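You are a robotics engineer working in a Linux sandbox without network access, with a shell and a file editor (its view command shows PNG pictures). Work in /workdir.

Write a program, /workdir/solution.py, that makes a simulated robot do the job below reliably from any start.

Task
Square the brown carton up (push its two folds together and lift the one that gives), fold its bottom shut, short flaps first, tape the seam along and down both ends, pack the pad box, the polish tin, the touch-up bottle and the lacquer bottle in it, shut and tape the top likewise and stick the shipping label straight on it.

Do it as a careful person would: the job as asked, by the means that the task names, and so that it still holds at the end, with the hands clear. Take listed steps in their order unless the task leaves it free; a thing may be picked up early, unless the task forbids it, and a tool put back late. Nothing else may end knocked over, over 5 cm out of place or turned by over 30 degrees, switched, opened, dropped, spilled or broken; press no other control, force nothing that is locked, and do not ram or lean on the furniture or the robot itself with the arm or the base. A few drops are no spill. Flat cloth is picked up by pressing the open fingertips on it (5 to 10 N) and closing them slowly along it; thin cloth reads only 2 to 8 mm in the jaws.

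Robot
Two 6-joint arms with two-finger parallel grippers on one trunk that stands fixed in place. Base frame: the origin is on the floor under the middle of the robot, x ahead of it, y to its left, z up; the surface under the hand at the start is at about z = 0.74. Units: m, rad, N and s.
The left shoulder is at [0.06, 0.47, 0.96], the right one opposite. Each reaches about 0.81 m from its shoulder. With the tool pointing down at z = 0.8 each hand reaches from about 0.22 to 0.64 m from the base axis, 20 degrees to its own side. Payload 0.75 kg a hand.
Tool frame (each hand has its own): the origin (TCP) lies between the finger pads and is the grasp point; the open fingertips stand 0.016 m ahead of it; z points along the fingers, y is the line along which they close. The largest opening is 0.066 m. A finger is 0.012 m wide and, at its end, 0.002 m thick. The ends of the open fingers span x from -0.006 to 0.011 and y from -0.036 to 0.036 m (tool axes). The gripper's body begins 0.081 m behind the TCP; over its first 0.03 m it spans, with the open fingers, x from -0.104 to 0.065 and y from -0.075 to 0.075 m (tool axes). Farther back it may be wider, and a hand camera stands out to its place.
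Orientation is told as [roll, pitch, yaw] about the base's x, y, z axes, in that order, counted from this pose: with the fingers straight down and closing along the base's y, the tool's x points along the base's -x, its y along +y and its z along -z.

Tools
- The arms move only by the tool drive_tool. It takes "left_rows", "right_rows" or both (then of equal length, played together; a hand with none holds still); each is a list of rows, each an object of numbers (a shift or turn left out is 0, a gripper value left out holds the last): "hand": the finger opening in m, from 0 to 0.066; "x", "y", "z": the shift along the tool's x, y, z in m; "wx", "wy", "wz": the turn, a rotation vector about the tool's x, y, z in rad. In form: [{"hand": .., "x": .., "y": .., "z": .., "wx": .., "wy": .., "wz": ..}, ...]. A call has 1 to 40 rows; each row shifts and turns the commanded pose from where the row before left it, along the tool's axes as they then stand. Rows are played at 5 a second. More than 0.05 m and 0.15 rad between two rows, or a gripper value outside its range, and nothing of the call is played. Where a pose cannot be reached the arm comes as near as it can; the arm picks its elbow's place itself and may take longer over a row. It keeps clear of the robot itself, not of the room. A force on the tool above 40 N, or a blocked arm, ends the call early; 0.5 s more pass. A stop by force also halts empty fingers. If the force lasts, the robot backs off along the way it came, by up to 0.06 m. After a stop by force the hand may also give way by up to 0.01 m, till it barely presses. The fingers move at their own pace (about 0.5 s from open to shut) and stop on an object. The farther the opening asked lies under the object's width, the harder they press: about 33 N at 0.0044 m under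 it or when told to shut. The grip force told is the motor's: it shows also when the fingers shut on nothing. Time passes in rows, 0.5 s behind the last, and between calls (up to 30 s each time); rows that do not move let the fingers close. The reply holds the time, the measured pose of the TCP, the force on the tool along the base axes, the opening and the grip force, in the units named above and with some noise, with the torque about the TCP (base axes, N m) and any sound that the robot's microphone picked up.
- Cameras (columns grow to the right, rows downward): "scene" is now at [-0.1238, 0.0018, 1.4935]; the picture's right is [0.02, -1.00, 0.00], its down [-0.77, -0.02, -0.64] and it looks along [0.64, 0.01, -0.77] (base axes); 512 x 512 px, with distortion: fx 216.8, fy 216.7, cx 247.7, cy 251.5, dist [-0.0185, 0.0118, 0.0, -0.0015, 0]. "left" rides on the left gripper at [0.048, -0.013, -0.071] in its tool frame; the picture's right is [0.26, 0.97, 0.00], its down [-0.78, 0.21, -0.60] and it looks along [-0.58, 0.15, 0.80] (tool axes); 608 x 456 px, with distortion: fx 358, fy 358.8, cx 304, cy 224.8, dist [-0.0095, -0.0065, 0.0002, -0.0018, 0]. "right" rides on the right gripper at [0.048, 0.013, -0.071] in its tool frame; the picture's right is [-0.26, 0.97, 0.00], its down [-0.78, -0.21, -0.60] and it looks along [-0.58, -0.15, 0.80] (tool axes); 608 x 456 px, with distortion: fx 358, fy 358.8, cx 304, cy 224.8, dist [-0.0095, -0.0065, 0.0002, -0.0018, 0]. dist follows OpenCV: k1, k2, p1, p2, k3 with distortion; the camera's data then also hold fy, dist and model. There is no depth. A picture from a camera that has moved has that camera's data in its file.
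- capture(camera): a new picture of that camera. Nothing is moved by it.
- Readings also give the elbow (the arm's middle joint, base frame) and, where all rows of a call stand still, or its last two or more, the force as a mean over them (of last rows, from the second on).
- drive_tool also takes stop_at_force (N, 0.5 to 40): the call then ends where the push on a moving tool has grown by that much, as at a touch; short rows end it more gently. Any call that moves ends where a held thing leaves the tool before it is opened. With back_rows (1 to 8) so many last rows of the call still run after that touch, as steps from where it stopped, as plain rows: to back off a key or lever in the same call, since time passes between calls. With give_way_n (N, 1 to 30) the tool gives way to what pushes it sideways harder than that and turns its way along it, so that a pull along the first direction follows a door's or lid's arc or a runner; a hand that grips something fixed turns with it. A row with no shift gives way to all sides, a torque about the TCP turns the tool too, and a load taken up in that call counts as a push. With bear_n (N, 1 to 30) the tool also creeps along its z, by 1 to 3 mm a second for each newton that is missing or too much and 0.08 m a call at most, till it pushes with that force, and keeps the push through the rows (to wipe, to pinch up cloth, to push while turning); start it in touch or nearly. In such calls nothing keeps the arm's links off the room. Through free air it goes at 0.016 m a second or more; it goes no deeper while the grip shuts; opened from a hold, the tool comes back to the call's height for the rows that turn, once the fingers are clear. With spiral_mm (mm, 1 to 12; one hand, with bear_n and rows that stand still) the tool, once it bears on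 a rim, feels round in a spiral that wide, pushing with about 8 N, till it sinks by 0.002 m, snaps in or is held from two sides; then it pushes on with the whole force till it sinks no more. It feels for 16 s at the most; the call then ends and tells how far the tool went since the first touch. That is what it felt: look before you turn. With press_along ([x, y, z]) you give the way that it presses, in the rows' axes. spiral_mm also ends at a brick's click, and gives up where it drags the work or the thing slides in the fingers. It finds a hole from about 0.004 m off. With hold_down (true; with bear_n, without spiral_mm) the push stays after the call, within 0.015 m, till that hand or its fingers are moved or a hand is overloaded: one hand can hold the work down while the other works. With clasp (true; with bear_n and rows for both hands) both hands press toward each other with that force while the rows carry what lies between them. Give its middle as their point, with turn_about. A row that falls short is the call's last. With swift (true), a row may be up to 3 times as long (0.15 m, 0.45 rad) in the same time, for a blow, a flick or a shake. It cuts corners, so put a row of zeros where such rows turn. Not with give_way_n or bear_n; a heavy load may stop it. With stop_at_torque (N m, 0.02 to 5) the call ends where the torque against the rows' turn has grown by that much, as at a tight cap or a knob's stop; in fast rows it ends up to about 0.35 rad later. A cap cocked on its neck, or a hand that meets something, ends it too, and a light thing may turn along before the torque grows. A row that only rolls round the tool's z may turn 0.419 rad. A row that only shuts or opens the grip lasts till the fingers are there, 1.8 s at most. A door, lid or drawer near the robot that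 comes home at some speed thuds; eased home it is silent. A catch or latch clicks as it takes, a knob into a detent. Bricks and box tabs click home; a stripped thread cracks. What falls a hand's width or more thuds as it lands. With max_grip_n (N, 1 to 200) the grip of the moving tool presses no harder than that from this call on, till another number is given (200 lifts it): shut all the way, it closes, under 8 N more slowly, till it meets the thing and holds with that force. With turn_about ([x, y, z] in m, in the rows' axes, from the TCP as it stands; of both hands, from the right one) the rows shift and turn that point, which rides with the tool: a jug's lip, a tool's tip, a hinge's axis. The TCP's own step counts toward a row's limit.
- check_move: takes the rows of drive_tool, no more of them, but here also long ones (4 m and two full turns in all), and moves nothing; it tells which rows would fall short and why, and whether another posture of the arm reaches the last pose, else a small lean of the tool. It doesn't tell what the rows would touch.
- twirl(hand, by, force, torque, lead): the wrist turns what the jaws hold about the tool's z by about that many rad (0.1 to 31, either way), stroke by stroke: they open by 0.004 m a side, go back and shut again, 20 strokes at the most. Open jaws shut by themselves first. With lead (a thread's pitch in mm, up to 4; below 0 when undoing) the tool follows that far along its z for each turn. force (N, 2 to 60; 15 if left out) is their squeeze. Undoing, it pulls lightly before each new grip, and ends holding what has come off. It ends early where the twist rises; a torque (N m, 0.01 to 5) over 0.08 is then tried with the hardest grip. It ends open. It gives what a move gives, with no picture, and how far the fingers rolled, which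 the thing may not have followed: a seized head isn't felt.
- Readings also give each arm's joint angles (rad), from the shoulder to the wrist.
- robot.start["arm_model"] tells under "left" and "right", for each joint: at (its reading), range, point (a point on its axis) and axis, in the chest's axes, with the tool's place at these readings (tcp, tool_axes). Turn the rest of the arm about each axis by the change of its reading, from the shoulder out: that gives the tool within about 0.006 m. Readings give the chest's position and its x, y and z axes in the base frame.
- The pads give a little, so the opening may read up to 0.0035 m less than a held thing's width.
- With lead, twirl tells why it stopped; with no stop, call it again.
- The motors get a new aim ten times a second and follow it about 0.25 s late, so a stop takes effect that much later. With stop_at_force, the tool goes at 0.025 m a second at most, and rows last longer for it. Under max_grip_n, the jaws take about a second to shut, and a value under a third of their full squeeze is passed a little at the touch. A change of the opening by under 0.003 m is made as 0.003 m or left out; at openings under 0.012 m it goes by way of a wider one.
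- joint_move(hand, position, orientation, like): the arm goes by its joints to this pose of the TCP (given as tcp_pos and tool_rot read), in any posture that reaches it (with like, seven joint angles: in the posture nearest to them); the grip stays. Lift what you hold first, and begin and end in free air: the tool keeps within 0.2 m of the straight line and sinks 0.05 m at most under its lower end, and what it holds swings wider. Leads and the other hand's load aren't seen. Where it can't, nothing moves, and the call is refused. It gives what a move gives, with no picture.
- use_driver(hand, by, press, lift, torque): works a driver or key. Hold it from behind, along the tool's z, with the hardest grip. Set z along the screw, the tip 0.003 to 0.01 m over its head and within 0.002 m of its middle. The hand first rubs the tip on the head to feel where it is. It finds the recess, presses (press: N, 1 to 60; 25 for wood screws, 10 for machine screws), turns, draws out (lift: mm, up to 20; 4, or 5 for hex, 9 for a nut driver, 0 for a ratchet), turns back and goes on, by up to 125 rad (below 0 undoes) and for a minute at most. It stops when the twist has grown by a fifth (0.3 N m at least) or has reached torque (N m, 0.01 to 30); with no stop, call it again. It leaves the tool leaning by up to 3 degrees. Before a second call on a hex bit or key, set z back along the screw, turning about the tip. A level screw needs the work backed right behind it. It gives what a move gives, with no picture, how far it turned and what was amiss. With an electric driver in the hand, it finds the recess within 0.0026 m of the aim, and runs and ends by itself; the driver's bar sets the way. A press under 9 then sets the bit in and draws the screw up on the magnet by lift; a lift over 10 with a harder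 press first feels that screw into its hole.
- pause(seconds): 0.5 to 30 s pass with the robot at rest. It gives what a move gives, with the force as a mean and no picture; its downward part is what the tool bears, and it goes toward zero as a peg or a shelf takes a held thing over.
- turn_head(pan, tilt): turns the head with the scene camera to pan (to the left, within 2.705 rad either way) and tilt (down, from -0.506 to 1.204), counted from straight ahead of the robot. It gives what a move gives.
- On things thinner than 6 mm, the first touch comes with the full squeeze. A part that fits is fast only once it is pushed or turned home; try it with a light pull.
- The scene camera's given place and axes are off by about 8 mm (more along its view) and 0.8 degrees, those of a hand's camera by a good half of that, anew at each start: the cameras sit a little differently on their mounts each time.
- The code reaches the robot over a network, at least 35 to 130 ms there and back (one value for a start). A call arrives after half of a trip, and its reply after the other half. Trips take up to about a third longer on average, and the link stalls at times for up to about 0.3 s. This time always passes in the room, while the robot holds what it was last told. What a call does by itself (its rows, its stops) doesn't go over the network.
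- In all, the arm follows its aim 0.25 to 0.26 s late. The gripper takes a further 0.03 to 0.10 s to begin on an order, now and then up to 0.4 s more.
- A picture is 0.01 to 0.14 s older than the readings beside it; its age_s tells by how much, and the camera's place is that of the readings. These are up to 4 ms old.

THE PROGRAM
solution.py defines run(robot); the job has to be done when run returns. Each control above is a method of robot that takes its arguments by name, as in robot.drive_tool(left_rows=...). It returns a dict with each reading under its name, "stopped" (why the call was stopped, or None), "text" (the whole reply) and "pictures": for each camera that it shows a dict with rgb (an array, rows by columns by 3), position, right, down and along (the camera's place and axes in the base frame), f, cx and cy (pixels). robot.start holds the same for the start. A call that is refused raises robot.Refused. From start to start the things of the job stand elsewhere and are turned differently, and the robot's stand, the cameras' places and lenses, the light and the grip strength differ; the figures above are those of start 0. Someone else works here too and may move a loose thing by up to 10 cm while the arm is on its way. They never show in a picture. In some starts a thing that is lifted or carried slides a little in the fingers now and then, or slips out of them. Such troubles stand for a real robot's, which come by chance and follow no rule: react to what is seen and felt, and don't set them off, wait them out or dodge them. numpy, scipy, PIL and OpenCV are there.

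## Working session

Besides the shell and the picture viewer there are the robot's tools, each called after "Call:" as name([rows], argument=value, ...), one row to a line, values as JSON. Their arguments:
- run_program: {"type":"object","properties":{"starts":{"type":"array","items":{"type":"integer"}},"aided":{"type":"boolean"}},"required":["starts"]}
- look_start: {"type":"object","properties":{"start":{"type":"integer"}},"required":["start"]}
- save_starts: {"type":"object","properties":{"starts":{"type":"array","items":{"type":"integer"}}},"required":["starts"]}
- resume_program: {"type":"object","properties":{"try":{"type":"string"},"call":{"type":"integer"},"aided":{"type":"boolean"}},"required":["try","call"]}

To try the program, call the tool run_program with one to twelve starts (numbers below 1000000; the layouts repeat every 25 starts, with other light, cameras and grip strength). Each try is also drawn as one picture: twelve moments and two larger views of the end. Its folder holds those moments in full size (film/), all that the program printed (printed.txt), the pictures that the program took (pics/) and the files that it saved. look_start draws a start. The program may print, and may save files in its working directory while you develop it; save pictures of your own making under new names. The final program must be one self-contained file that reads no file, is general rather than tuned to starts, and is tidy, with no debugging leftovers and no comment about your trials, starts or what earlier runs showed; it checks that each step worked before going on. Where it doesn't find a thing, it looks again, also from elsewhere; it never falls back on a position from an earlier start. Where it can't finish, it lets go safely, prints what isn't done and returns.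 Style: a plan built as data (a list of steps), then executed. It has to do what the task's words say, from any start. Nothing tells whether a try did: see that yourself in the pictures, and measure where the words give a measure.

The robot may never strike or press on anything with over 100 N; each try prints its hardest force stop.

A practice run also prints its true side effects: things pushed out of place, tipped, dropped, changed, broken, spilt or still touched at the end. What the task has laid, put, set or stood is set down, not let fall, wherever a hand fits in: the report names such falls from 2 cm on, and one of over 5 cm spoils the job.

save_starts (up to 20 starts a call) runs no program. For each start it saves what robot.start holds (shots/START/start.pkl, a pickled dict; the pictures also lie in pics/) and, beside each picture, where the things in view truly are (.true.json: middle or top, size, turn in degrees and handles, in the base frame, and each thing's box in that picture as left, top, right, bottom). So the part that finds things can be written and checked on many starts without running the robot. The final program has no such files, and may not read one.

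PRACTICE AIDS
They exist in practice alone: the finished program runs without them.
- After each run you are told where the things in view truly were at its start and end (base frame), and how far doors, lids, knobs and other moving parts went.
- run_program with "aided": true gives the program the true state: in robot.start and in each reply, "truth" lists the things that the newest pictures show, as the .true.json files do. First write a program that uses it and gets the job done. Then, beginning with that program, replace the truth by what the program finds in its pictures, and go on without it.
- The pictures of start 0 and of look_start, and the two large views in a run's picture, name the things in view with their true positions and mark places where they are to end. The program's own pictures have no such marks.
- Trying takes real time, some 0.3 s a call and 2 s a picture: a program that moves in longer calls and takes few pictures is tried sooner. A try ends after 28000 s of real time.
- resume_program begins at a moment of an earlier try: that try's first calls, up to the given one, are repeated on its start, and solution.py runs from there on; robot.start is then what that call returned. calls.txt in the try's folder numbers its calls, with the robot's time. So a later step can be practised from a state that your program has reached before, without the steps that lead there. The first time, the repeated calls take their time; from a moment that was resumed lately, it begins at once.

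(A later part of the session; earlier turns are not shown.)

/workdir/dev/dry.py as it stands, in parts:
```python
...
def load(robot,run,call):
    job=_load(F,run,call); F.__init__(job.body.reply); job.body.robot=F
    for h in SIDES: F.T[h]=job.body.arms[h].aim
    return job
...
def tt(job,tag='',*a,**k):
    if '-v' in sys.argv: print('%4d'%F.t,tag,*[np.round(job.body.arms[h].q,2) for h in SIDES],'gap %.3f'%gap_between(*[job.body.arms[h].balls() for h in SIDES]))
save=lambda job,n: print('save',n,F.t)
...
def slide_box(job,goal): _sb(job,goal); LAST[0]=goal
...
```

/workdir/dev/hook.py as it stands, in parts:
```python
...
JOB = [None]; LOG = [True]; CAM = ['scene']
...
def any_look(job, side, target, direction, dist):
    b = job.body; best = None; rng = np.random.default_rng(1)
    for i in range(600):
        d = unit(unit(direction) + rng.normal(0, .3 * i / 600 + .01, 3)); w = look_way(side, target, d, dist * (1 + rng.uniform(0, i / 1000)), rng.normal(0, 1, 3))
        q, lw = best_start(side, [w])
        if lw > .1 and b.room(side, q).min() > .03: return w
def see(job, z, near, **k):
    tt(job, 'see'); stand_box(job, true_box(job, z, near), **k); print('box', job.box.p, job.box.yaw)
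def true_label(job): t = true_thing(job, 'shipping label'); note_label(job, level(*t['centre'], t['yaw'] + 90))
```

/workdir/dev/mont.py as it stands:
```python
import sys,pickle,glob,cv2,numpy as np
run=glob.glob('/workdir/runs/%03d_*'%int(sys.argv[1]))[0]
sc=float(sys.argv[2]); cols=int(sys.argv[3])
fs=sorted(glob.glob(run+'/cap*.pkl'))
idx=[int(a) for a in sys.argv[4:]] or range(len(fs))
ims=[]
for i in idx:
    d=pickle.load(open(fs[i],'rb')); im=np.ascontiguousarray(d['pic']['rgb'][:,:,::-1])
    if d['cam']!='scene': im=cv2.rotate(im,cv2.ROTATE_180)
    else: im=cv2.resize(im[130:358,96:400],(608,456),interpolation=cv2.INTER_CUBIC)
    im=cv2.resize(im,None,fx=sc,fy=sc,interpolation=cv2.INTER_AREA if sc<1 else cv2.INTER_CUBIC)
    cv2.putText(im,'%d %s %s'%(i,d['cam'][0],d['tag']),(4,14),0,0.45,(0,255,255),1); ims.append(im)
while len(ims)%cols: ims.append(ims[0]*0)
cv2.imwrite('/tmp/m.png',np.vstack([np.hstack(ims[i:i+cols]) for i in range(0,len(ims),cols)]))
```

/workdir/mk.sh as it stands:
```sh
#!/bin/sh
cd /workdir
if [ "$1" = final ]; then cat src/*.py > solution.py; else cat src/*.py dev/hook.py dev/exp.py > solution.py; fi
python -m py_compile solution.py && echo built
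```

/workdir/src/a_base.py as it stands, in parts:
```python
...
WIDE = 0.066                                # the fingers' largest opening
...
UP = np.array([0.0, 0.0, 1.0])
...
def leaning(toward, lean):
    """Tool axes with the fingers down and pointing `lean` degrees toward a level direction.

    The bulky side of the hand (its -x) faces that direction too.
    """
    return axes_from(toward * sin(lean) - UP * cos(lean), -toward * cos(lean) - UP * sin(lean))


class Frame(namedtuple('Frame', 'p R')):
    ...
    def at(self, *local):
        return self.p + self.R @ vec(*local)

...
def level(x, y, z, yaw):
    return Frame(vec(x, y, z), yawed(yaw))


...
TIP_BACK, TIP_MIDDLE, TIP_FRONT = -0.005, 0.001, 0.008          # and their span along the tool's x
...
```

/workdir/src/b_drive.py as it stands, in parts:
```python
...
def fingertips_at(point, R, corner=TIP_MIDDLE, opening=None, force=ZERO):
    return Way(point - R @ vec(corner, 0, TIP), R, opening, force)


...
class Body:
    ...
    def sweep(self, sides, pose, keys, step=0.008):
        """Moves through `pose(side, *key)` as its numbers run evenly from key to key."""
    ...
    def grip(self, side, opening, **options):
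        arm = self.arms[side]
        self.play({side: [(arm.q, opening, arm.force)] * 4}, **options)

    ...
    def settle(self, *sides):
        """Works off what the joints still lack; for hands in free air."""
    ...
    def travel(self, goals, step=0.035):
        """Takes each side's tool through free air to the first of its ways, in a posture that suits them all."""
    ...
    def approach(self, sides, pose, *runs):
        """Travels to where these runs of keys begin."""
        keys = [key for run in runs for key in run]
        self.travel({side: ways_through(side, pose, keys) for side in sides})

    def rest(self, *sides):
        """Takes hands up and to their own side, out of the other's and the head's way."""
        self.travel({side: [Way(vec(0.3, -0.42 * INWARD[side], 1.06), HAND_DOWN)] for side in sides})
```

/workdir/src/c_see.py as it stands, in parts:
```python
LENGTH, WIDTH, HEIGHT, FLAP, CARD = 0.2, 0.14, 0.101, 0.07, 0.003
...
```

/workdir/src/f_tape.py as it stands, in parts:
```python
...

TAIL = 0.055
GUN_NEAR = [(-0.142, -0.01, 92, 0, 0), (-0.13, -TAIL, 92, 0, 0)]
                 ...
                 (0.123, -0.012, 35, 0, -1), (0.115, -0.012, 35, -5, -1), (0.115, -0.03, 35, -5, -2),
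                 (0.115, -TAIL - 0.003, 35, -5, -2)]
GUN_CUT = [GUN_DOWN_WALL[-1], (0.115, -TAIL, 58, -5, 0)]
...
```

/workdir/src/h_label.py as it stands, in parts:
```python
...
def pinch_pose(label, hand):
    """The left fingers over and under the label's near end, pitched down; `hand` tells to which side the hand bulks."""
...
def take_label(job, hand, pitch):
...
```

View /tmp/m2.png

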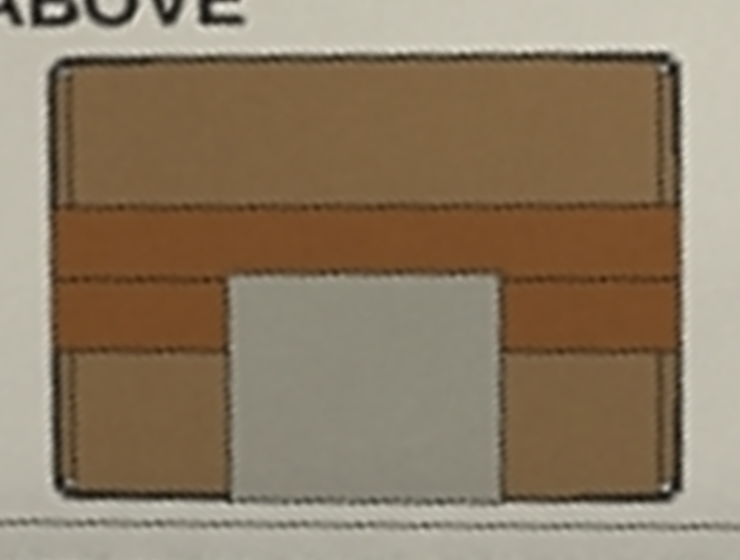

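```bash
cd /workdir
sed -i 's/^TAIL = 0.055/TAIL = 0.045/; s/(0.115, -TAIL - 0.003, 35, -5, -2)/(0.115, -TAIL, 35, -5, -2)/' src/f_tape.py
cat >> src/h_label.py <<'E'
def smoothing_pose(spot):
    """The right hand's fingertips on the label where it lies."""
    def pose(_, along, height, push):
        return fingertips_at(spot.at(along, 0, height), leaning(-spot.R[:, 0], 30), TIP_FRONT, 0.04, -UP * push)
    return pose


def lay_label(job, hand):
    """Lays the label on the lid, far end first; the right hand holds that down while the left lets go."""
    body = job.body
    spot = job.box * level(0, -0.02, CARD, 180)
    pinch, smooth = pinch_pose(spot, hand), smoothing_pose(spot)
    near = [(0.018, 0.1, 35, 0), (0.018, 0.06, 35, 0)]
    lay = [near[-1], (0.018, 0.048, 35, 0), (0.009, 0.035, 35, 0), (0.004, 0.02, 35, 0), (0.001, 0.008, 35, 0)]
    leave = [(0.001, 0.008, 35, 0.008), (-0.03, 0.012, 35, 0.008), (-0.06, 0.05, 35, 0.008)]
    body.approach(['left'], pinch, near, lay, leave)
    body.sweep(['left'], pinch, near)
    body.settle('left')
    for a, b in zip(lay, lay[1:]):
        body.sweep(['left'], pinch, [a, b], step=0.004)
    hold = [(0.035, 0.05, 0), (0.035, 0.012, 0), (0.035, 0, 0), (0.035, 0, 8)]
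    body.approach(['right'], smooth, hold)
    body.sweep(['right'], smooth, hold, step=0.005)
    body.grip('left', 0.008)
    for a, b in zip(leave, leave[1:]):
        body.sweep(['left'], pinch, [a, b], step=0.004)
    body.rest('left')
    keys = hold[-1:]
    for before, along in itertools.pairwise(np.linspace(0.035, -0.04, 6)):
        keys = keys[-1:] + [(before, 0, 0), (before, 0.012, 0), (along, 0.012, 0), (along, 0, 0), (along, 0, 10), (along, 0, 10)]
        body.sweep(['right'], smooth, keys)
    body.sweep(['right'], smooth, [keys[-1], (along, 0, 0), (along, 0.05, 0)])


E
cat > dev/exp.py <<'E'
def run(robot):
    job = load(robot, 67, 394); JOB[0] = job; b = job.body; b.sounds = []
    slide_box(job, level(.37, -.07, .8425, 90)); see(job, .8425, 90, flaps=0.005); true_label(job)
    b.rest('right'); LOG[0] = False
    take_label(job, -1, 25); save(job, 'label'); LOG[0] = True
    b.travel({'right': [any_look(job, 'right', job.box.p + UP * .02, (-0.6, .6, -.6), .22)]})
    CAM[0] = 'right'
    lay_label(job, -1); print(b.sounds)
    for d in ((0, 0.2, -1), (0, 1, -.6)):
        b.travel({'right': [any_look(job, 'right', job.box.p, d, .27)._replace(opening=WIDE)]}); tt(job, 'l', job.cur, 'right')
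    b.rest('right'); b.travel({'left': [any_look(job, 'left', job.box.p, (0, -1, -.6), .27)._replace(opening=WIDE)]}); tt(job, 'l', job.cur, 'left')
E
python dev/dry.py -v 2>&1 | tail -32; ./mk.sh
```

```text
  15 slide_box 0.37,-0.07,0.843,95,0.03,0.05  [ 1.25  0.3   2.01 -0.82  0.42  1.24] [ 0.39  0.82  1.06  0.53  1.57 -2.14] gap 0.241
  15 see [ 1.25  0.3   2.01 -0.82  0.42  1.24] [ 0.39  0.82  1.06  0.53  1.57 -2.14] gap 0.241
box [ 0.37   -0.07    0.8425] 90.0
save label 44.3
  53 lay_label 0.018,0.06,35,0  [ 0.82  0.61  1.46  1.2   0.65 -0.04] [0.3  0.78 1.43 1.44 1.66 1.12] gap 0.092
  56 lay_label 0.018,0.048,35,0  [ 0.82  0.63  1.47  1.23  0.64 -0.08] [0.3  0.78 1.43 1.44 1.66 1.12] gap 0.097
  57 lay_label 0.009,0.035,35,0  [ 0.81  0.63  1.51  1.29  0.63 -0.16] [0.3  0.78 1.43 1.44 1.66 1.12] gap 0.109
  59 lay_label 0.004,0.02,35,0  [ 0.8   0.65  1.54  1.35  0.63 -0.24] [0.3  0.78 1.43 1.44 1.66 1.12] gap 0.118
  60 lay_label 0.001,0.008,35,0  [ 0.79  0.67  1.55  1.39  0.62 -0.29] [0.3  0.78 1.43 1.44 1.66 1.12] gap 0.126
  71 lay_label 0.035,0,8  [ 0.79  0.67  1.55  1.39  0.62 -0.29] [ 0.67  0.42  1.76  0.64  0.72 -1.33] gap 0.053
  75 lay_label -0.03,0.012,35,0.008  [ 0.75  0.6   1.66  1.43  0.65 -0.38] [ 0.67  0.42  1.76  0.64  0.72 -1.33] gap 0.081
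  78 lay_label -0.06,0.05,35,0.008  [ 0.69  0.48  1.74  1.35  0.7  -0.31] [ 0.67  0.42  1.76  0.64  0.72 -1.33] gap 0.101
  85 lay_label 0.02,0,10  [ 0.21 -0.38  1.95 -0.    1.57  0.21] [ 0.7   0.45  1.72  0.62  0.72 -1.29] gap 0.418
  89 lay_label 0.005,0,10  [ 0.21 -0.38  1.95 -0.    1.57  0.21] [ 0.73  0.47  1.67  0.6   0.72 -1.25] gap 0.404
  93 lay_label -0.01,0,10  [ 0.21 -0.38  1.95 -0.    1.57  0.21] [ 0.75  0.5   1.62  0.58  0.73 -1.2 ] gap 0.391
  96 lay_label -0.025,0,10  [ 0.21 -0.38  1.95 -0.    1.57  0.21] [ 0.78  0.53  1.57  0.56  0.74 -1.16] gap 0.377
 100 lay_label -0.04,0,10  [ 0.21 -0.38  1.95 -0.    1.57  0.21] [ 0.8   0.56  1.51  0.54  0.75 -1.11] gap 0.363
 103 lay_label -0.04,0.05,0  [ 0.21 -0.38  1.95 -0.    1.57  0.21] [ 0.8   0.49  1.46  0.48  0.86 -1.03] gap 0.347
[]
 108 l [ 0.21 -0.38  1.95 -0.    1.57  0.21] [0.57 0.22 1.63 0.88 1.17 1.19] gap 0.441
 111 l [ 0.21 -0.38  1.95 -0.    1.57  0.21] [0.17 0.46 2.35 1.9  1.56 0.27] gap 0.585
 119 l [ 0.66  0.5   1.4   0.62  1.32 -0.9 ] [ 0.21 -0.38  1.95  0.    1.57  0.21] gap 0.400
119.49999999999997
built
```

Call:
resume_program(try="067_start1", call=394, aided=true)

```text
start 1: the program ran to its end; ended at 1068 s after 57 calls; force stops 0; side effects: none; picture: runs/068_start1/film.png
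truly, at the start (base frame, m): brown carton middle [0.363, 0.145, 0.742], turned -90.0 degrees; pad box middle [0.604, 0.056, 0.754], turned 46.0 degrees; brown carton inside top [0.318, 0.145, 0.813], turned -90.0 degrees; polish tin middle [0.437, -0.235, 0.753], turned 12.0 degrees; touch-up bottle middle [0.598, -0.302, 0.777], turned -30.0 degrees; lacquer bottle middle [0.612, -0.198, 0.777], turned -174.0 degrees; shipping label middle [0.576, 0.24, 0.815], turned -90.0 degrees; brown carton back wall middle [0.363, 0.005, 0.751], turned to 178.0 degrees (shut 90.0, open 0.0); brown carton back bottom flap middle [0.277, 0.005, 0.751], turned to 0.0 degrees (shut 90.0, open 0.0); brown carton left bottom flap middle [0.28, 0.175, 0.748], turned to 0.0 degrees (shut 90.0, open 0.0); brown carton back top flap middle [0.449, 0.005, 0.751], turned to 0.0 degrees (shut 90.0, open 0.0); brown carton left wall middle [0.363, 0.175, 0.748], turned to 2.0 degrees (shut 90.0, open 0.0); brown carton front bottom flap middle [0.277, 0.145, 0.742], turned to 0.0 degrees (shut 90.0, open 0.0); brown carton left top flap middle [0.445, 0.175, 0.748], turned to 0.0 degrees (shut 90.0, open 0.0); brown carton front top flap middle [0.449, 0.145, 0.742], turned to 0.0 degrees (shut 90.0, open 0.0); red tape gun middle [0.406, 0.384, 0.769], turned 2.0 degrees
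truly, at the end (base frame, m): brown carton middle [0.406, -0.097, 0.793], turned -111.0 degrees; shipping label middle [0.356, -0.084, 0.845], turned 159.0 degrees; brown carton left top flap middle [0.362, -0.013, 0.839], turned to 90.0 degrees (shut 90.0, open 0.0); brown carton left wall middle [0.373, 0.021, 0.793], turned to 87.3 degrees (shut 90.0, open 0.0); brown carton back top flap middle [0.303, -0.065, 0.843], turned to 90.3 degrees (shut 90.0, open 0.0); brown carton front top flap middle [0.373, -0.084, 0.843], turned to 90.3 degrees (shut 90.0, open 0.0); brown carton back wall middle [0.269, -0.052, 0.792], turned to 92.7 degrees (shut 90.0, open 0.0); brown carton right top flap middle [0.313, -0.136, 0.839], turned to 90.0 degrees (shut 90.0, open 0.0); brown carton back bottom flap middle [0.303, -0.065, 0.742], turned to 89.9 degrees (shut 90.0, open 0.0); brown carton right wall middle [0.302, -0.17, 0.793], turned to 87.3 degrees (shut 90.0, open 0.0); red tape gun middle [0.4, 0.38, 0.769], turned 3.0 degrees; label feeder middle [0.614, 0.24, 0.777], turned -90.0 degrees
truly, parts that move: brown carton back wall turns from 90 (shut) to 0 (open) degrees: 178 at the start, 92.7 to 178 on the way, 92.7 at the end; brown carton back bottom flap turns from 90 (shut) to 0 (open) degrees: 0 at the start, 0 to 89.9 on the way, 89.9 at the end; brown carton left bottom flap turns from 90 (shut) to 0 (open) degrees: 0 at the start, 0 to 89.7 on the way, 89.7 at the end; brown carton back top flap turns from 90 (shut) to 0 (open) degrees: 0 at the start, 0 to 90.3 on the way, 90.3 at the end; brown carton left wall turns from 90 (shut) to 0 (open) degrees: 2 at the start, 2 to 87.3 on the way, 87.3 at the end; brown carton front bottom flap turns from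 90 (shut) to 0 (open) degrees: 0 at the start, 0 to 89.9 on the way, 89.9 at the end; brown carton left top flap turns from 90 (shut) to 0 (open) degrees: 0 at the start, 0 to 90.1 on the way, 90 at the end; brown carton front top flap turns from 90 (shut) to 0 (open) degrees: 0 at the start, 0 to 90.4 on the way, 90.3 at the end
ing_label [0.352, -0.092, 0.873] y159 t39 | miss [-1  1 -2] [ 3 -2  3]
  T#419 lay_label 0.009,0.035,35,0  ft=90 kt=90 lw=87 rt=90 rw=87 c [0.406, -0.097, 0.793] y-111 t90 shipping_label [0.354, -0.089, 0.866] y159 t28 | miss [-1 -1 -2] [ 3 -2  3]
  T#421 lay_label 0.004,0.02,35,0  ft=90 kt=90 rt=90 rw=87 c [0.406, -0.097, 0.793] y-111 t90 shipping_label [0.355, -0.087, 0.859] y159 t16 | miss [ 0 -1 -2] [ 3 -2  3]
  T#423 lay_label 0.001,0.008,35,0  ft=90 kt=90 rt=90 rw=87 c [0.406, -0.097, 0.793] y-111 t90 shipping_label [0.355, -0.086, 0.854] y159 t3 | miss [-1 -2  0] [ 3 -2  3]
  T#426 lay_label 0.035,0,8  ft=90 kt=90 lw=87 rt=90 c [0.406, -0.096, 0.793] y-111 t90 shipping_label [0.355, -0.086, 0.853] y159 t0 | miss [-1 -2 -1] [ 3 -1  2]
  T#429 lay_label -0.03,0.012,35,0.008  ft=90 kt=90 lw=87 rt=90 c [0.406, -0.096, 0.793] y-111 t90 shipping_label [0.356, -0.084, 0.845] y159 t0 | miss [0 0 0] [ 3 -1  2]
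  T#431 lay_label -0.06,0.05,35,0.008  ft=90 kt=90 lw=87 rt=90 c [0.406, -0.096, 0.792] y-111 t90 shipping_label [0.357, -0.084, 0.845] y159 t0 | miss [-1  0 -1] [ 4 -1  2]
  T#434 lay_label 0.02,0,10  ft=90 kt=90 lw=87 rt=90 c [0.406, -0.096, 0.793] y-111 t90 shipping_label [0.356, -0.084, 0.845] y159 t0 | miss [-5 -2  2] [ 4 -2  2]
  T#436 lay_label 0.005,0,10  ft=90 kt=90 lw=87 rt=90 c [0.406, -0.096, 0.792] y-111 t90 shipping_label [0.357, -0.084, 0.845] y159 t0 | miss [-5 -2  2] [ 3 -2  2]
  T#438 lay_label -0.01,0,10  ft=90 kt=90 lw=87 rt=90 c [0.406, -0.097, 0.792] y-111 t90 shipping_label [0.356, -0.084, 0.845] y159 t0 | miss [-6 -2  2] [ 3 -1  2]
  T#440 lay_label -0.025,0,10  ft=90 kt=90 lw=87 rt=90 shipping_label [0.356, -0.084, 0.845] y159 t0 | miss [-6 -2  2] [ 5 -2  2]
  T#442 lay_label -0.04,0,10  ft=90 kt=90 lw=87 rt=90 shipping_label [0.356, -0.084, 0.845] y159 t0 | miss [-6 -1  2] [ 4 -2  2]
  T#444 lay_label -0.04,0.05,0  ft=90 kt=90 lt=90 lw=87 rt=90 c [0.406, -0.097, 0.793] y-111 t90 shipping_label [0.356, -0.084, 0.845] y159 t0 | miss [-6 -1  2] [ 2 -1  0]
[]
  T#446 l ft=90 kt=90 lt=90 lw=87 rt=90 rw=87 c [0.406, -0.097, 0.793] y-111 t90 shipping_label [0.356, -0.084, 0.845] y159 t0 | miss [-6 -1  2] [ 3 -1  3]
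  T#448 l fb=89 ft=90 kt=90 lw=87 rt=90 rw=87 c [0.406, -0.097, 0.793] y-111 t90 shipping_label [0.356, -0.084, 0.845] y159 t0 | miss [-6 -1  2] [ 1 -2  1]
  T#451 l fb=89 ft=90 kb=89 kt=90 lt=90 lw=87 rt=90 rw=87 c [0.406, -0.097, 0.793] y-111 t90 shipping_label [0.356, -0.084, 0.845] y159 t0 | miss [-5  2 -2] [ 0 -2  2]
```

```bash
cd /workdir && head -4 runs/068_start1/printed.txt | cut -c1-200; ls runs/068_start1/cap* | wc -l; python dev/mont.py 68 0.7 3 0 3 6 7 8 9 16 17 18
```

```text
  T#398 slide_box 0.37,-0.07,0.843,95,0.03,0.05  ft=90 kt=90 rt=90 c [0.406, -0.097, 0.793] y-111 t90 shipping_label [0.576, 0.24, 0.815] y-90 t0 | miss [-2  0  1] [ 4 -2  2]
  T#399 see ft=90 kt=90 rt=90 c [0.406, -0.097, 0.793] y-111 t90 | miss [-2  0  1] [ 4 -2  2]
box [ 0.3392 -0.0714  0.8425] 69.0
== saved at call 410 t=990 label
19
```

View /tmp/m.png

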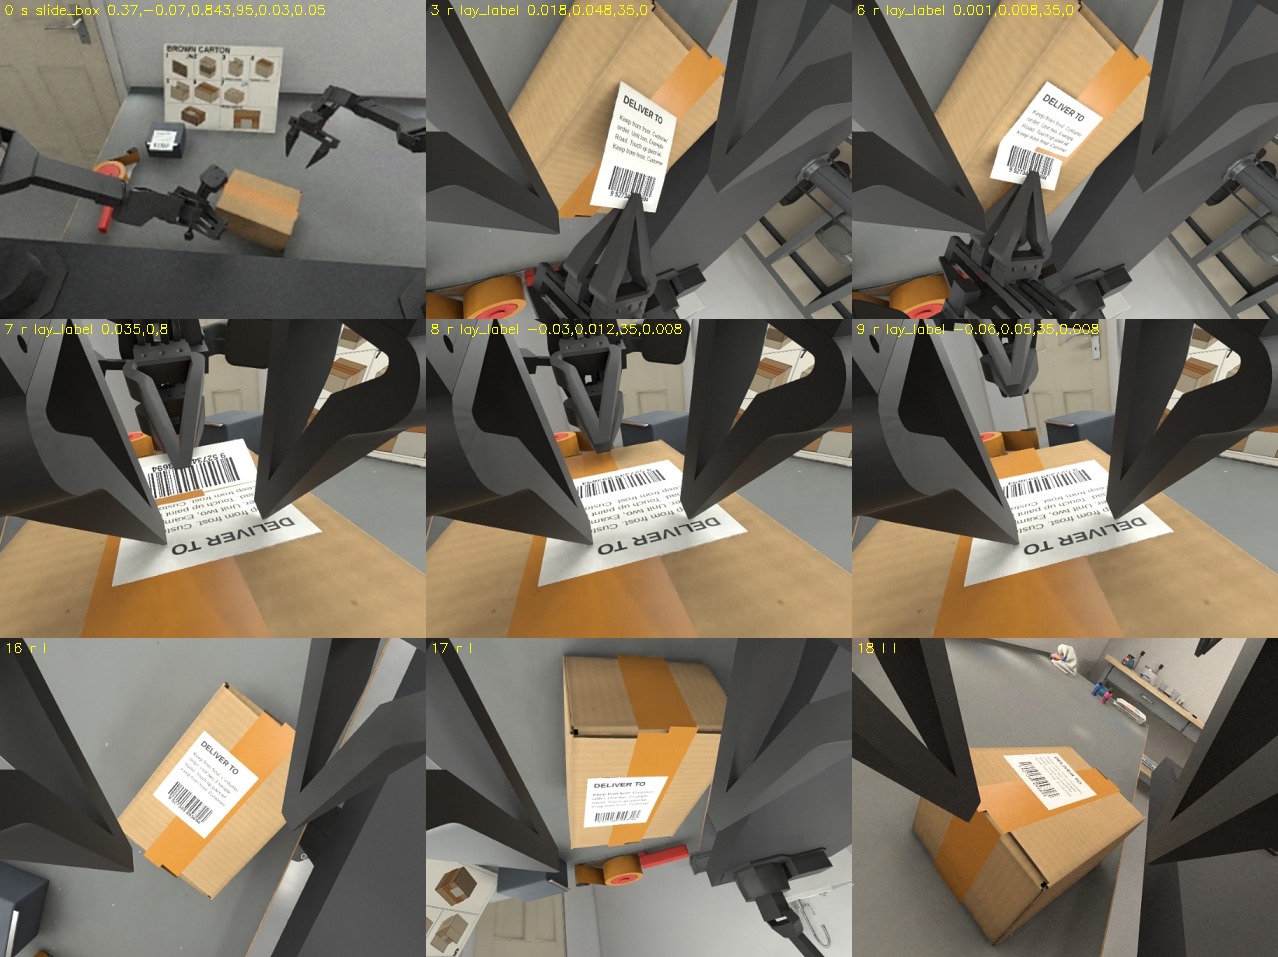

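```bash
cd /workdir
cat dev/cal.py dev/cal2.py dev/vis0.py; sed -n '/^def run/,$p' runs/008_start1/solution.py | head -60; ls runs | head -12 | tr '\n' ' '
```

```text
exec(open('/workdir/dev/kin.py').read()); exec(open('/workdir/dev/vis0.py').read())
from scipy.optimize import least_squares
from scipy.ndimage import map_coordinates
def calib_run(n,st):
    C=caps(n,st); t={x['name']:x for d in C for x in d['truth']}
    yaw=np.radians(t['brown carton inside']['yaw']+90)
    bw=A(t['brown carton back wall']['centre']); lw=A(t['brown carton left wall']['centre'])
    a=A(t['brown carton back bottom flap']['centre']); c=A(t['brown carton back top flap']['centre'])
    yaw=np.arctan2(*(c-a)[[1,0]]); 
    O=((bw+Rz(yaw)@[0,.1,0])+(lw-Rz(yaw)@[0,.07,0]))/2; O[2]=0.74
    W=lambda P:A(P)@Rz(yaw).T+O
    # groups of alternative 3D edges (outermost wins), outward dir
    E=[]
    for s in(1,-1):
        E.append(([( [s*.121,-.19,z],[s*.121,-.01,z]) for z in(.0125,.0095)]+[([s*.1175,-.19,.004],[s*.1175,-.01,.001])],[s,0,0],'sil'))
        E.append(([( [s*.121,.01,z],[s*.121,.13,z]) for z in(.0,.003)]+[([s*.1175,.01,.0118],[s*.1175,.13,.0075])],[s,0,0],'sil'))
        E.append(([([s*.06,.0015,.011],[s*.11,.0015,.011])],[0,1,0],'slit'))
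    E.append(([([-.04,-.2,z],[.04,-.2,z]) for z in(.005,.0125)],[0,-1,0],'sil'))
    E.append(([([-.04,.14,z],[.04,.14,z]) for z in(.0,.007)],[0,1,0],'sil'))
    out=[]
    for d in C:
        cam=Cam(d['pic']); im=cv2.GaussianBlur(cam.rgb.astype(np.float32),(0,0),0.8); br=(im[...,0]-im[...,2])/(im.sum(-1)+30)*3; lum=im.mean(-1)
        dark=(lum<75)&(br<0.25); dark=cv2.morphologyEx(dark.astype(np.uint8),cv2.MORPH_OPEN,np.ones((11,11))); dark=cv2.dilate(dark,np.ones((9,9)))
        x=np.zeros(6); piv=O
        def P(x): R=rv2R(x[:3]); return cam.p+x[3:],R@cam.R
        for rng in(45,30,16,8,5,4):
            p,R=P(x); pts=[];nr=[];tg=[]
            for alts,o,kind in E:
                m=24 if kind=='sil' and abs(o[0]) else 12
                T=np.linspace(0,1,m)[:,None]; Q=A([W(A(a)+(A(b)-A(a))*T) for a,b in alts])
                U=cam.proj(Q,p,R); tn=U[0,-1]-U[0,0]; nn=unit([-tn[1],tn[0]])
                if nn@(cam.proj(Q[0,0]+Rz(yaw)@A(o)*0.002,p,R)-U[0,0])<0: nn=-nn
                k=np.argmax(U@nn,0); Q=Q[k,np.arange(m)]; U=U[k,np.arange(m)]
                s=np.arange(-rng,rng+.1,0.5)
                for q,u in zip(Q,U):
                    S=u+s[:,None]*nn
                    if not(3<u[0]<lum.shape[1]-4 and 3<u[1]<lum.shape[0]-4): continue
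                    if kind=='sil':
                        g=-np.gradient(map_coordinates(br,S.T[::-1],order=1,mode='nearest')); th=0.02
                    else:
                        v=map_coordinates(lum,S.T[::-1],order=1,mode='nearest'); g=cv2.GaussianBlur((v.max()-v)[None],(0,0),2)[0]; th=30
                    i=np.argmax(g)
                    if g[i]<th or i in(0,len(s)-1): continue
                    v=S[i]; vi=np.clip(v.astype(int),0,A(lum.shape[::-1])-1)
                    if dark[vi[1],vi[0]]: continue
                    pts.append(q);nr.append(nn);tg.append(v)
            pts,nr,tg=A(pts),A(nr),A(tg)
            f=lambda x:np.r_[((cam.proj(pts,*P(x))-tg)*nr).sum(1),x[:3]/0.06*rng/4,x[3:]/0.012*rng/4]
            r=least_squares(f,x,loss='cauchy',f_scale=max(rng/6,0.7),x_scale=[.01]*3+[.003]*3); x=r.x
        res=r.fun[:-6]; p,R=P(x)
        out.append(dict(cam=d['cam'],rep=d['rep'],p0=cam.p,R0=cam.R,p=p,R=R,n=int((abs(res)<1.5).sum()),N=len(res),pts=pts[abs(res)<2],nr=nr[abs(res)<2],tg=tg[abs(res)<2],c=cam))
    return out
if __name__=='__main__':
  for st in(1,2):
    o=calib_run(8,st); pickle.dump([{k:v for k,v in x.items() if k!='c'}|dict(intr=(x['c'].f,x['c'].c,x['c'].dist)) for x in o],open('/tmp/cal%d.pkl'%st,'wb'))
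    for x in o[:8]+o[23:30]:
        h=x['cam']
        if h=='scene': print(np.round((x['p']-x['p0'])*1000),np.round(np.degrees(R2rv(x['R']@x['R0'].T)),1),x['n']); continue
        pt,Rt=pose(x['rep'],h); dR=x['R']@x['R0'].T; tcp=x['p']+dR@(pt-x['p0'])
        print(h[0],np.round(q6(x['rep'],h),1),'tcp err',np.round((tcp-pt)*1000),'rot base',np.round(np.degrees(R2rv(dR)),1),'tool',np.round(np.degrees(Rt.T@R2rv(dR)),1),x['n'],x['N'])
exec(open('/workdir/dev/kin.py').read()); exec(open('/workdir/dev/vis0.py').read())
from scipy.optimize import least_squares
def axes(h,q):
    s=SG[h]; p,R,e,w=fk(h,q,True); Ra=Rz(s*q[0]); Rf=Ra@Ry(q[1]+q[2]); R4=Rf@Rz(s*q[3])
    return [(SH[h],A([0,0,s])),(SH[h],Ra[:,1]),(e,Ra[:,1]),(w,s*Rf[:,2]),(w,R4[:,1]),(w,s*R[:,2])]
def grav(h,q):
    p,R,e,w=fk(h,q,True); ms=[(0.8,SH[h]+(e-SH[h])*0.68,1),(0.32,e+(w-e)*0.35,2),(0.41,e+(w-e)*0.8,3),(0.12,w+R[:,2]*0.045,4),(0.6,w+R[:,2]*0.105-R[:,0]*0.015,5)]
    return A([sum(np.cross(c-o,[0,0,-9.81*m])@a for m,c,k in ms if k>=j) for j,(o,a) in enumerate(axes(h,q))])
if __name__=='__main__':
 for st in(1,2):
  D_=pickle.load(open('/tmp/cal%d.pkl'%st,'rb'))
  for h in('left','right'):
    V=[x for x in D_ if x['cam']==h and x['n']>0.85*x['N'] and x['n']>60]
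    for x in V:
        c=Cam.__new__(Cam); c.f,c.c,c.dist=x['intr']; x['c']=c
        pt,Rt=pose(x['rep'],h); x['q']=ik(h,pt,Rt); x['cp']=Rt.T@(x['p0']-pt); x['cR']=Rt.T@x['R0']; x['g']=grav(h,x['q'])
    def model(x,th,mode):
        q=x['q']+th[:6]
        if mode>=1: q=q+np.r_[0,th[12:17]]*x['g']
        if mode>=2: q=q+np.r_[0,th[17:22]]*np.tanh(x['g']/0.03)
        p,R=fk(h,q)
        if mode>=3: Rb=rv2R(th[22:25]); p=SH[h]+Rb@(p-SH[h])+th[25:28]; R=Rb@R
        return p+R@(x['cp']+th[9:12]),R@x['cR']@rv2R(th[6:9])
    for mode,n in((0,12),(1,17),(2,22),(3,28)):
        sg=np.r_[[.05]*6,[.01]*3,[.004]*3,.01,.01,.05,.05,.2,[.02]*5,[.02]*3,[.01]*3][:n]
        f=lambda th:np.concatenate([((x['c'].proj(x['pts'],*model(x,th,mode))-x['tg'])*x['nr']).sum(1) for x in V]+[th/sg*2])
        r=least_squares(f,np.zeros(n),loss='soft_l1',x_scale=sg); th=r.x
        print(st,h,len(V),mode,'med',np.round(np.median(abs(r.fun)),2),'rms',np.round(r.fun.std(),2),'dq',np.round(np.degrees(th[:6]),1),'cam',np.round(np.degrees(th[6:9]),1),np.round(th[9:12]*1e3),'flex',np.round(np.degrees(th[12:17]),1),'play',np.round(np.degrees(th[17:22]),1),np.round(np.degrees(th[22:25]),1),np.round(th[25:]*1e3))
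class Cam:
    def __init__(s,pic):
        s.rgb=pic['rgb']; s.p=A(pic['position'],float); M=np.c_[pic['right'],pic['down'],pic['along']]
        U,_,V=np.linalg.svd(M); s.R=U@V; s.f=A([pic['f'],pic['fy']]); s.c=A([pic['cx'],pic['cy']]); s.dist=A(pic['dist'],float)
        s.K=A([[s.f[0],0,s.c[0]],[0,s.f[1],s.c[1]],[0,0,1]])
    def proj(s,P,p=None,R=None):
        p=s.p if p is None else p; R=s.R if R is None else R
        X=(A(P,float)-p)@R; z=np.maximum(X[...,2],1e-3); x=np.clip(X[...,0]/z,-3,3); y=np.clip(X[...,1]/z,-3,3); r=np.minimum(x*x+y*y,2.5)
        k1,k2,p1,p2,k3=s.dist; g=1+k1*r+k2*r*r
        return np.stack([x*g+2*p1*x*y+p2*(r+2*x*x),y*g+p1*(r+2*y*y)+2*p2*x*y],-1)*s.f+s.c
    def ray(s,uv):
        n=cv2.undistortPoints(A(uv,float).reshape(-1,1,2),s.K,s.dist).reshape(-1,2); return np.c_[n,np.ones(len(n))]@s.R.T
    def onz(s,uv,z):
        d=s.ray(uv); return s.p+d*((z-s.p[2])/d[:,2])[:,None]
def loadall(f):
    o=[];f=open(f,'rb')
    while 1:
        try:o.append(pickle.load(f))
        except EOFError: return o
import glob
def caps(n,st=''): return [pickle.load(open(f,'rb')) for f in sorted(glob.glob(glob.glob('/workdir/runs/%03d_start%s*'%(n,st))[0]+'/cap*.pkl'))]
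np.set_printoptions(suppress=True,linewidth=200)
CAL1={'left':(np.radians([-0.2,-0.1,0.5,0.2,-0.9,-3.2]),np.radians([-0.1,0.2,0.6]),A([-2,-2,8])*1e-3),'right':(np.radians([1.0,0.1,-0.3,-2.9,-0.2,-1.5]),np.radians([-0.5,0.6,0.1]),A([2,-2,-2])*1e-3)}
def calcam(d,CAL=CAL1):
    c=Cam(d['pic']); h=d['cam']
    if h=='scene': return c
    pt,Rt=pose(d['rep'],h); q0=q6(d['rep'],h); q=min([ik(h,pt,Rt),ik(h,pt,Rt,True)],key=lambda q:abs(q-q0).max()); dq,dr,dp=CAL[h]; p,R=fk(h,q+dq)
    c.p=p+R@(Rt.T@(c.p-pt)+dp); c.R=R@Rt.T@c.R@rv2R(dr); c.tcp=(p,R); return c
def rect(c,o,u,v,nu,nv,res,grid=0.01):
    U,V=np.meshgrid(np.arange(nu)*res,np.arange(nv)*res); P=A(o)+U[...,None]*A(u)+V[...,None]*A(v); uv=c.proj(P).astype(np.float32)
    im=cv2.remap(np.ascontiguousarray(c.rgb[:,:,::-1]),uv[...,0],uv[...,1],cv2.INTER_CUBIC); im=(255*(im/255.)**0.7).astype(np.uint8)
    g=round(grid/res)
    for i in range(0,nu,g):
        for j in range(0,nv,g): cv2.circle(im,(i,j),1 if i%(5*g) or j%(5*g) else 2,(0,255,255) if i%(5*g) or j%(5*g) else (255,0,0),-1)
    return im
def run(robot):
    b=Bot(robot); rng=np.random.default_rng(1)
    t=b.truth(); C=(A(t['c_back_wall']['centre'])+A(t['c_left_wall']['centre']))/2
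    home={'left':([0.25,0.42,1.05],D(0,0,0)),'right':([0.25,-0.42,1.05],D(0,0,0))}
    b.go2([home['left']],[home['right']],say=False)
    b.cap('scene')
    for h in ('left','right'):
        n=0; qp=q6(b.rep,h); tries=0
        while n<22:
            tries+=1
            el=np.radians(rng.uniform(40,88)); az=rng.uniform(-np.pi,np.pi); dr=A([np.cos(el)*np.cos(az),np.cos(el)*np.sin(az),-np.sin(el)])
            a=rng.uniform(-np.pi,np.pi); e1=unit(np.cross(dr,[0.01,0.02,1])); e2=np.cross(dr,e1)
            p,R=look_pose(h,C+[rng.uniform(-.02,.02),rng.uniform(-.03,.03),0],dr,rng.uniform(0.25,0.36),e1*np.cos(a)+e2*np.sin(a))
            q=ik(h,p,R)
            if margin(q)<0.15 or q[4]<0.3 or abs(q[3])>1.5 or abs(q[5])>2.3 or p[0]<0.24 or p[2]<0.9 or R[2,2]>-0.15 or q[2]<0.5: continue
            if np.abs(q-qp).max()>1.5: continue
            m=int(np.ceil(max(np.abs(q-qp).max()/0.06,4)))
            way=[fk(h,qp+(q-qp)*i/m) for i in range(1,m+1)]
            if min(w[0][2] for w in way)<0.88: continue
            b.go(h,*way,way[-1],say=False); b.cap(h); qp=q; n+=1
            if n%4==0:
                for k in range(3):
                    d=rng.normal(size=3)*0.004; b.go(h,(b.cmd[h][0]+d,b.cmd[h][1]),say=False)
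                b.go(h,(p,R),say=False)
        b.go(h,home[h],say=False)
003_start1 004_start1 005_start1 006_start1 007_start1 008_start1 008_start2 009_start1 009_start2 010_start1 011_start1 012_start1 
```

```bash
cd /workdir && python - <<'E'
import cv2,numpy as np
ims=[]
for s in range(25):
    im=cv2.imread('shots/%d/pics/000_scene.png'%s)[140:350,90:410].copy(); cv2.putText(im,str(s),(3,14),0,.5,(0,255,255)); ims.append(im)
cv2.imwrite('/tmp/m.png',np.vstack([np.hstack(ims[i:i+5]) for i in range(0,25,5)]))
E
python - <<'E'
import pickle,numpy as np
np.set_printoptions(suppress=True,precision=3,linewidth=200)
for s in (0,1,2,3,7,12):
    d=pickle.load(open('/workdir/shots/%d/start.pkl'%s,'rb')); p=d['pictures']['scene']; print(s,p['position'],p['along'],p['f'],d['head pan, tilt'],d['chest position'])
print(d.keys(),p.keys())
E
```

```text
0 [-0.124  0.002  1.494] [ 0.637  0.014 -0.771] 216.8 [0.021, 0.88] [-0.0001, -0.0001, 0.9601]
1 [-0.124  0.005  1.493] [ 0.634  0.041 -0.772] 212.4 [0.065, 0.883] [-0.0, -0.0, 0.9599]
2 [-0.121  0.001  1.498] [ 0.677  0.005 -0.736] 244.0 [0.007, 0.827] [0.0001, -0.0, 0.9602]
3 [-0.115  0.009  1.508] [ 0.753  0.072 -0.654] 269.7 [0.096, 0.714] [0.0001, -0.0001, 0.96]
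7 [-0.143  0.015  1.475] [ 0.422  0.096 -0.901] 199.1 [0.223, 1.124] [-0.0, 0.0001, 0.9602]
12 [-0.134  0.     1.481] [ 0.509  0.001 -0.861] 256.3 [0.002, 1.037] [0.0001, -0.0001, 0.96]
dict_keys(['stopped', 'text', 'time', 'left_tcp_pos', 'left_tool_rot', 'left_ft_force', 'left_ft_torque', 'left_opening', 'left_grip_force', 'left_joint angles', 'left_elbow', 'right_tcp_pos', 'right_tool_rot', 'right_ft_force', 'right_ft_torque', 'right_opening', 'right_grip_force', 'right_joint angles', 'right_elbow', 'chest position', 'chest axes', 'head pan, tilt', 'pictures', 'arm_model']) dict_keys(['position', 'right', 'down', 'along', 'f', 'cx', 'cy', 'fy', 'dist', 'model', 'age_s', 'rgb'])
```

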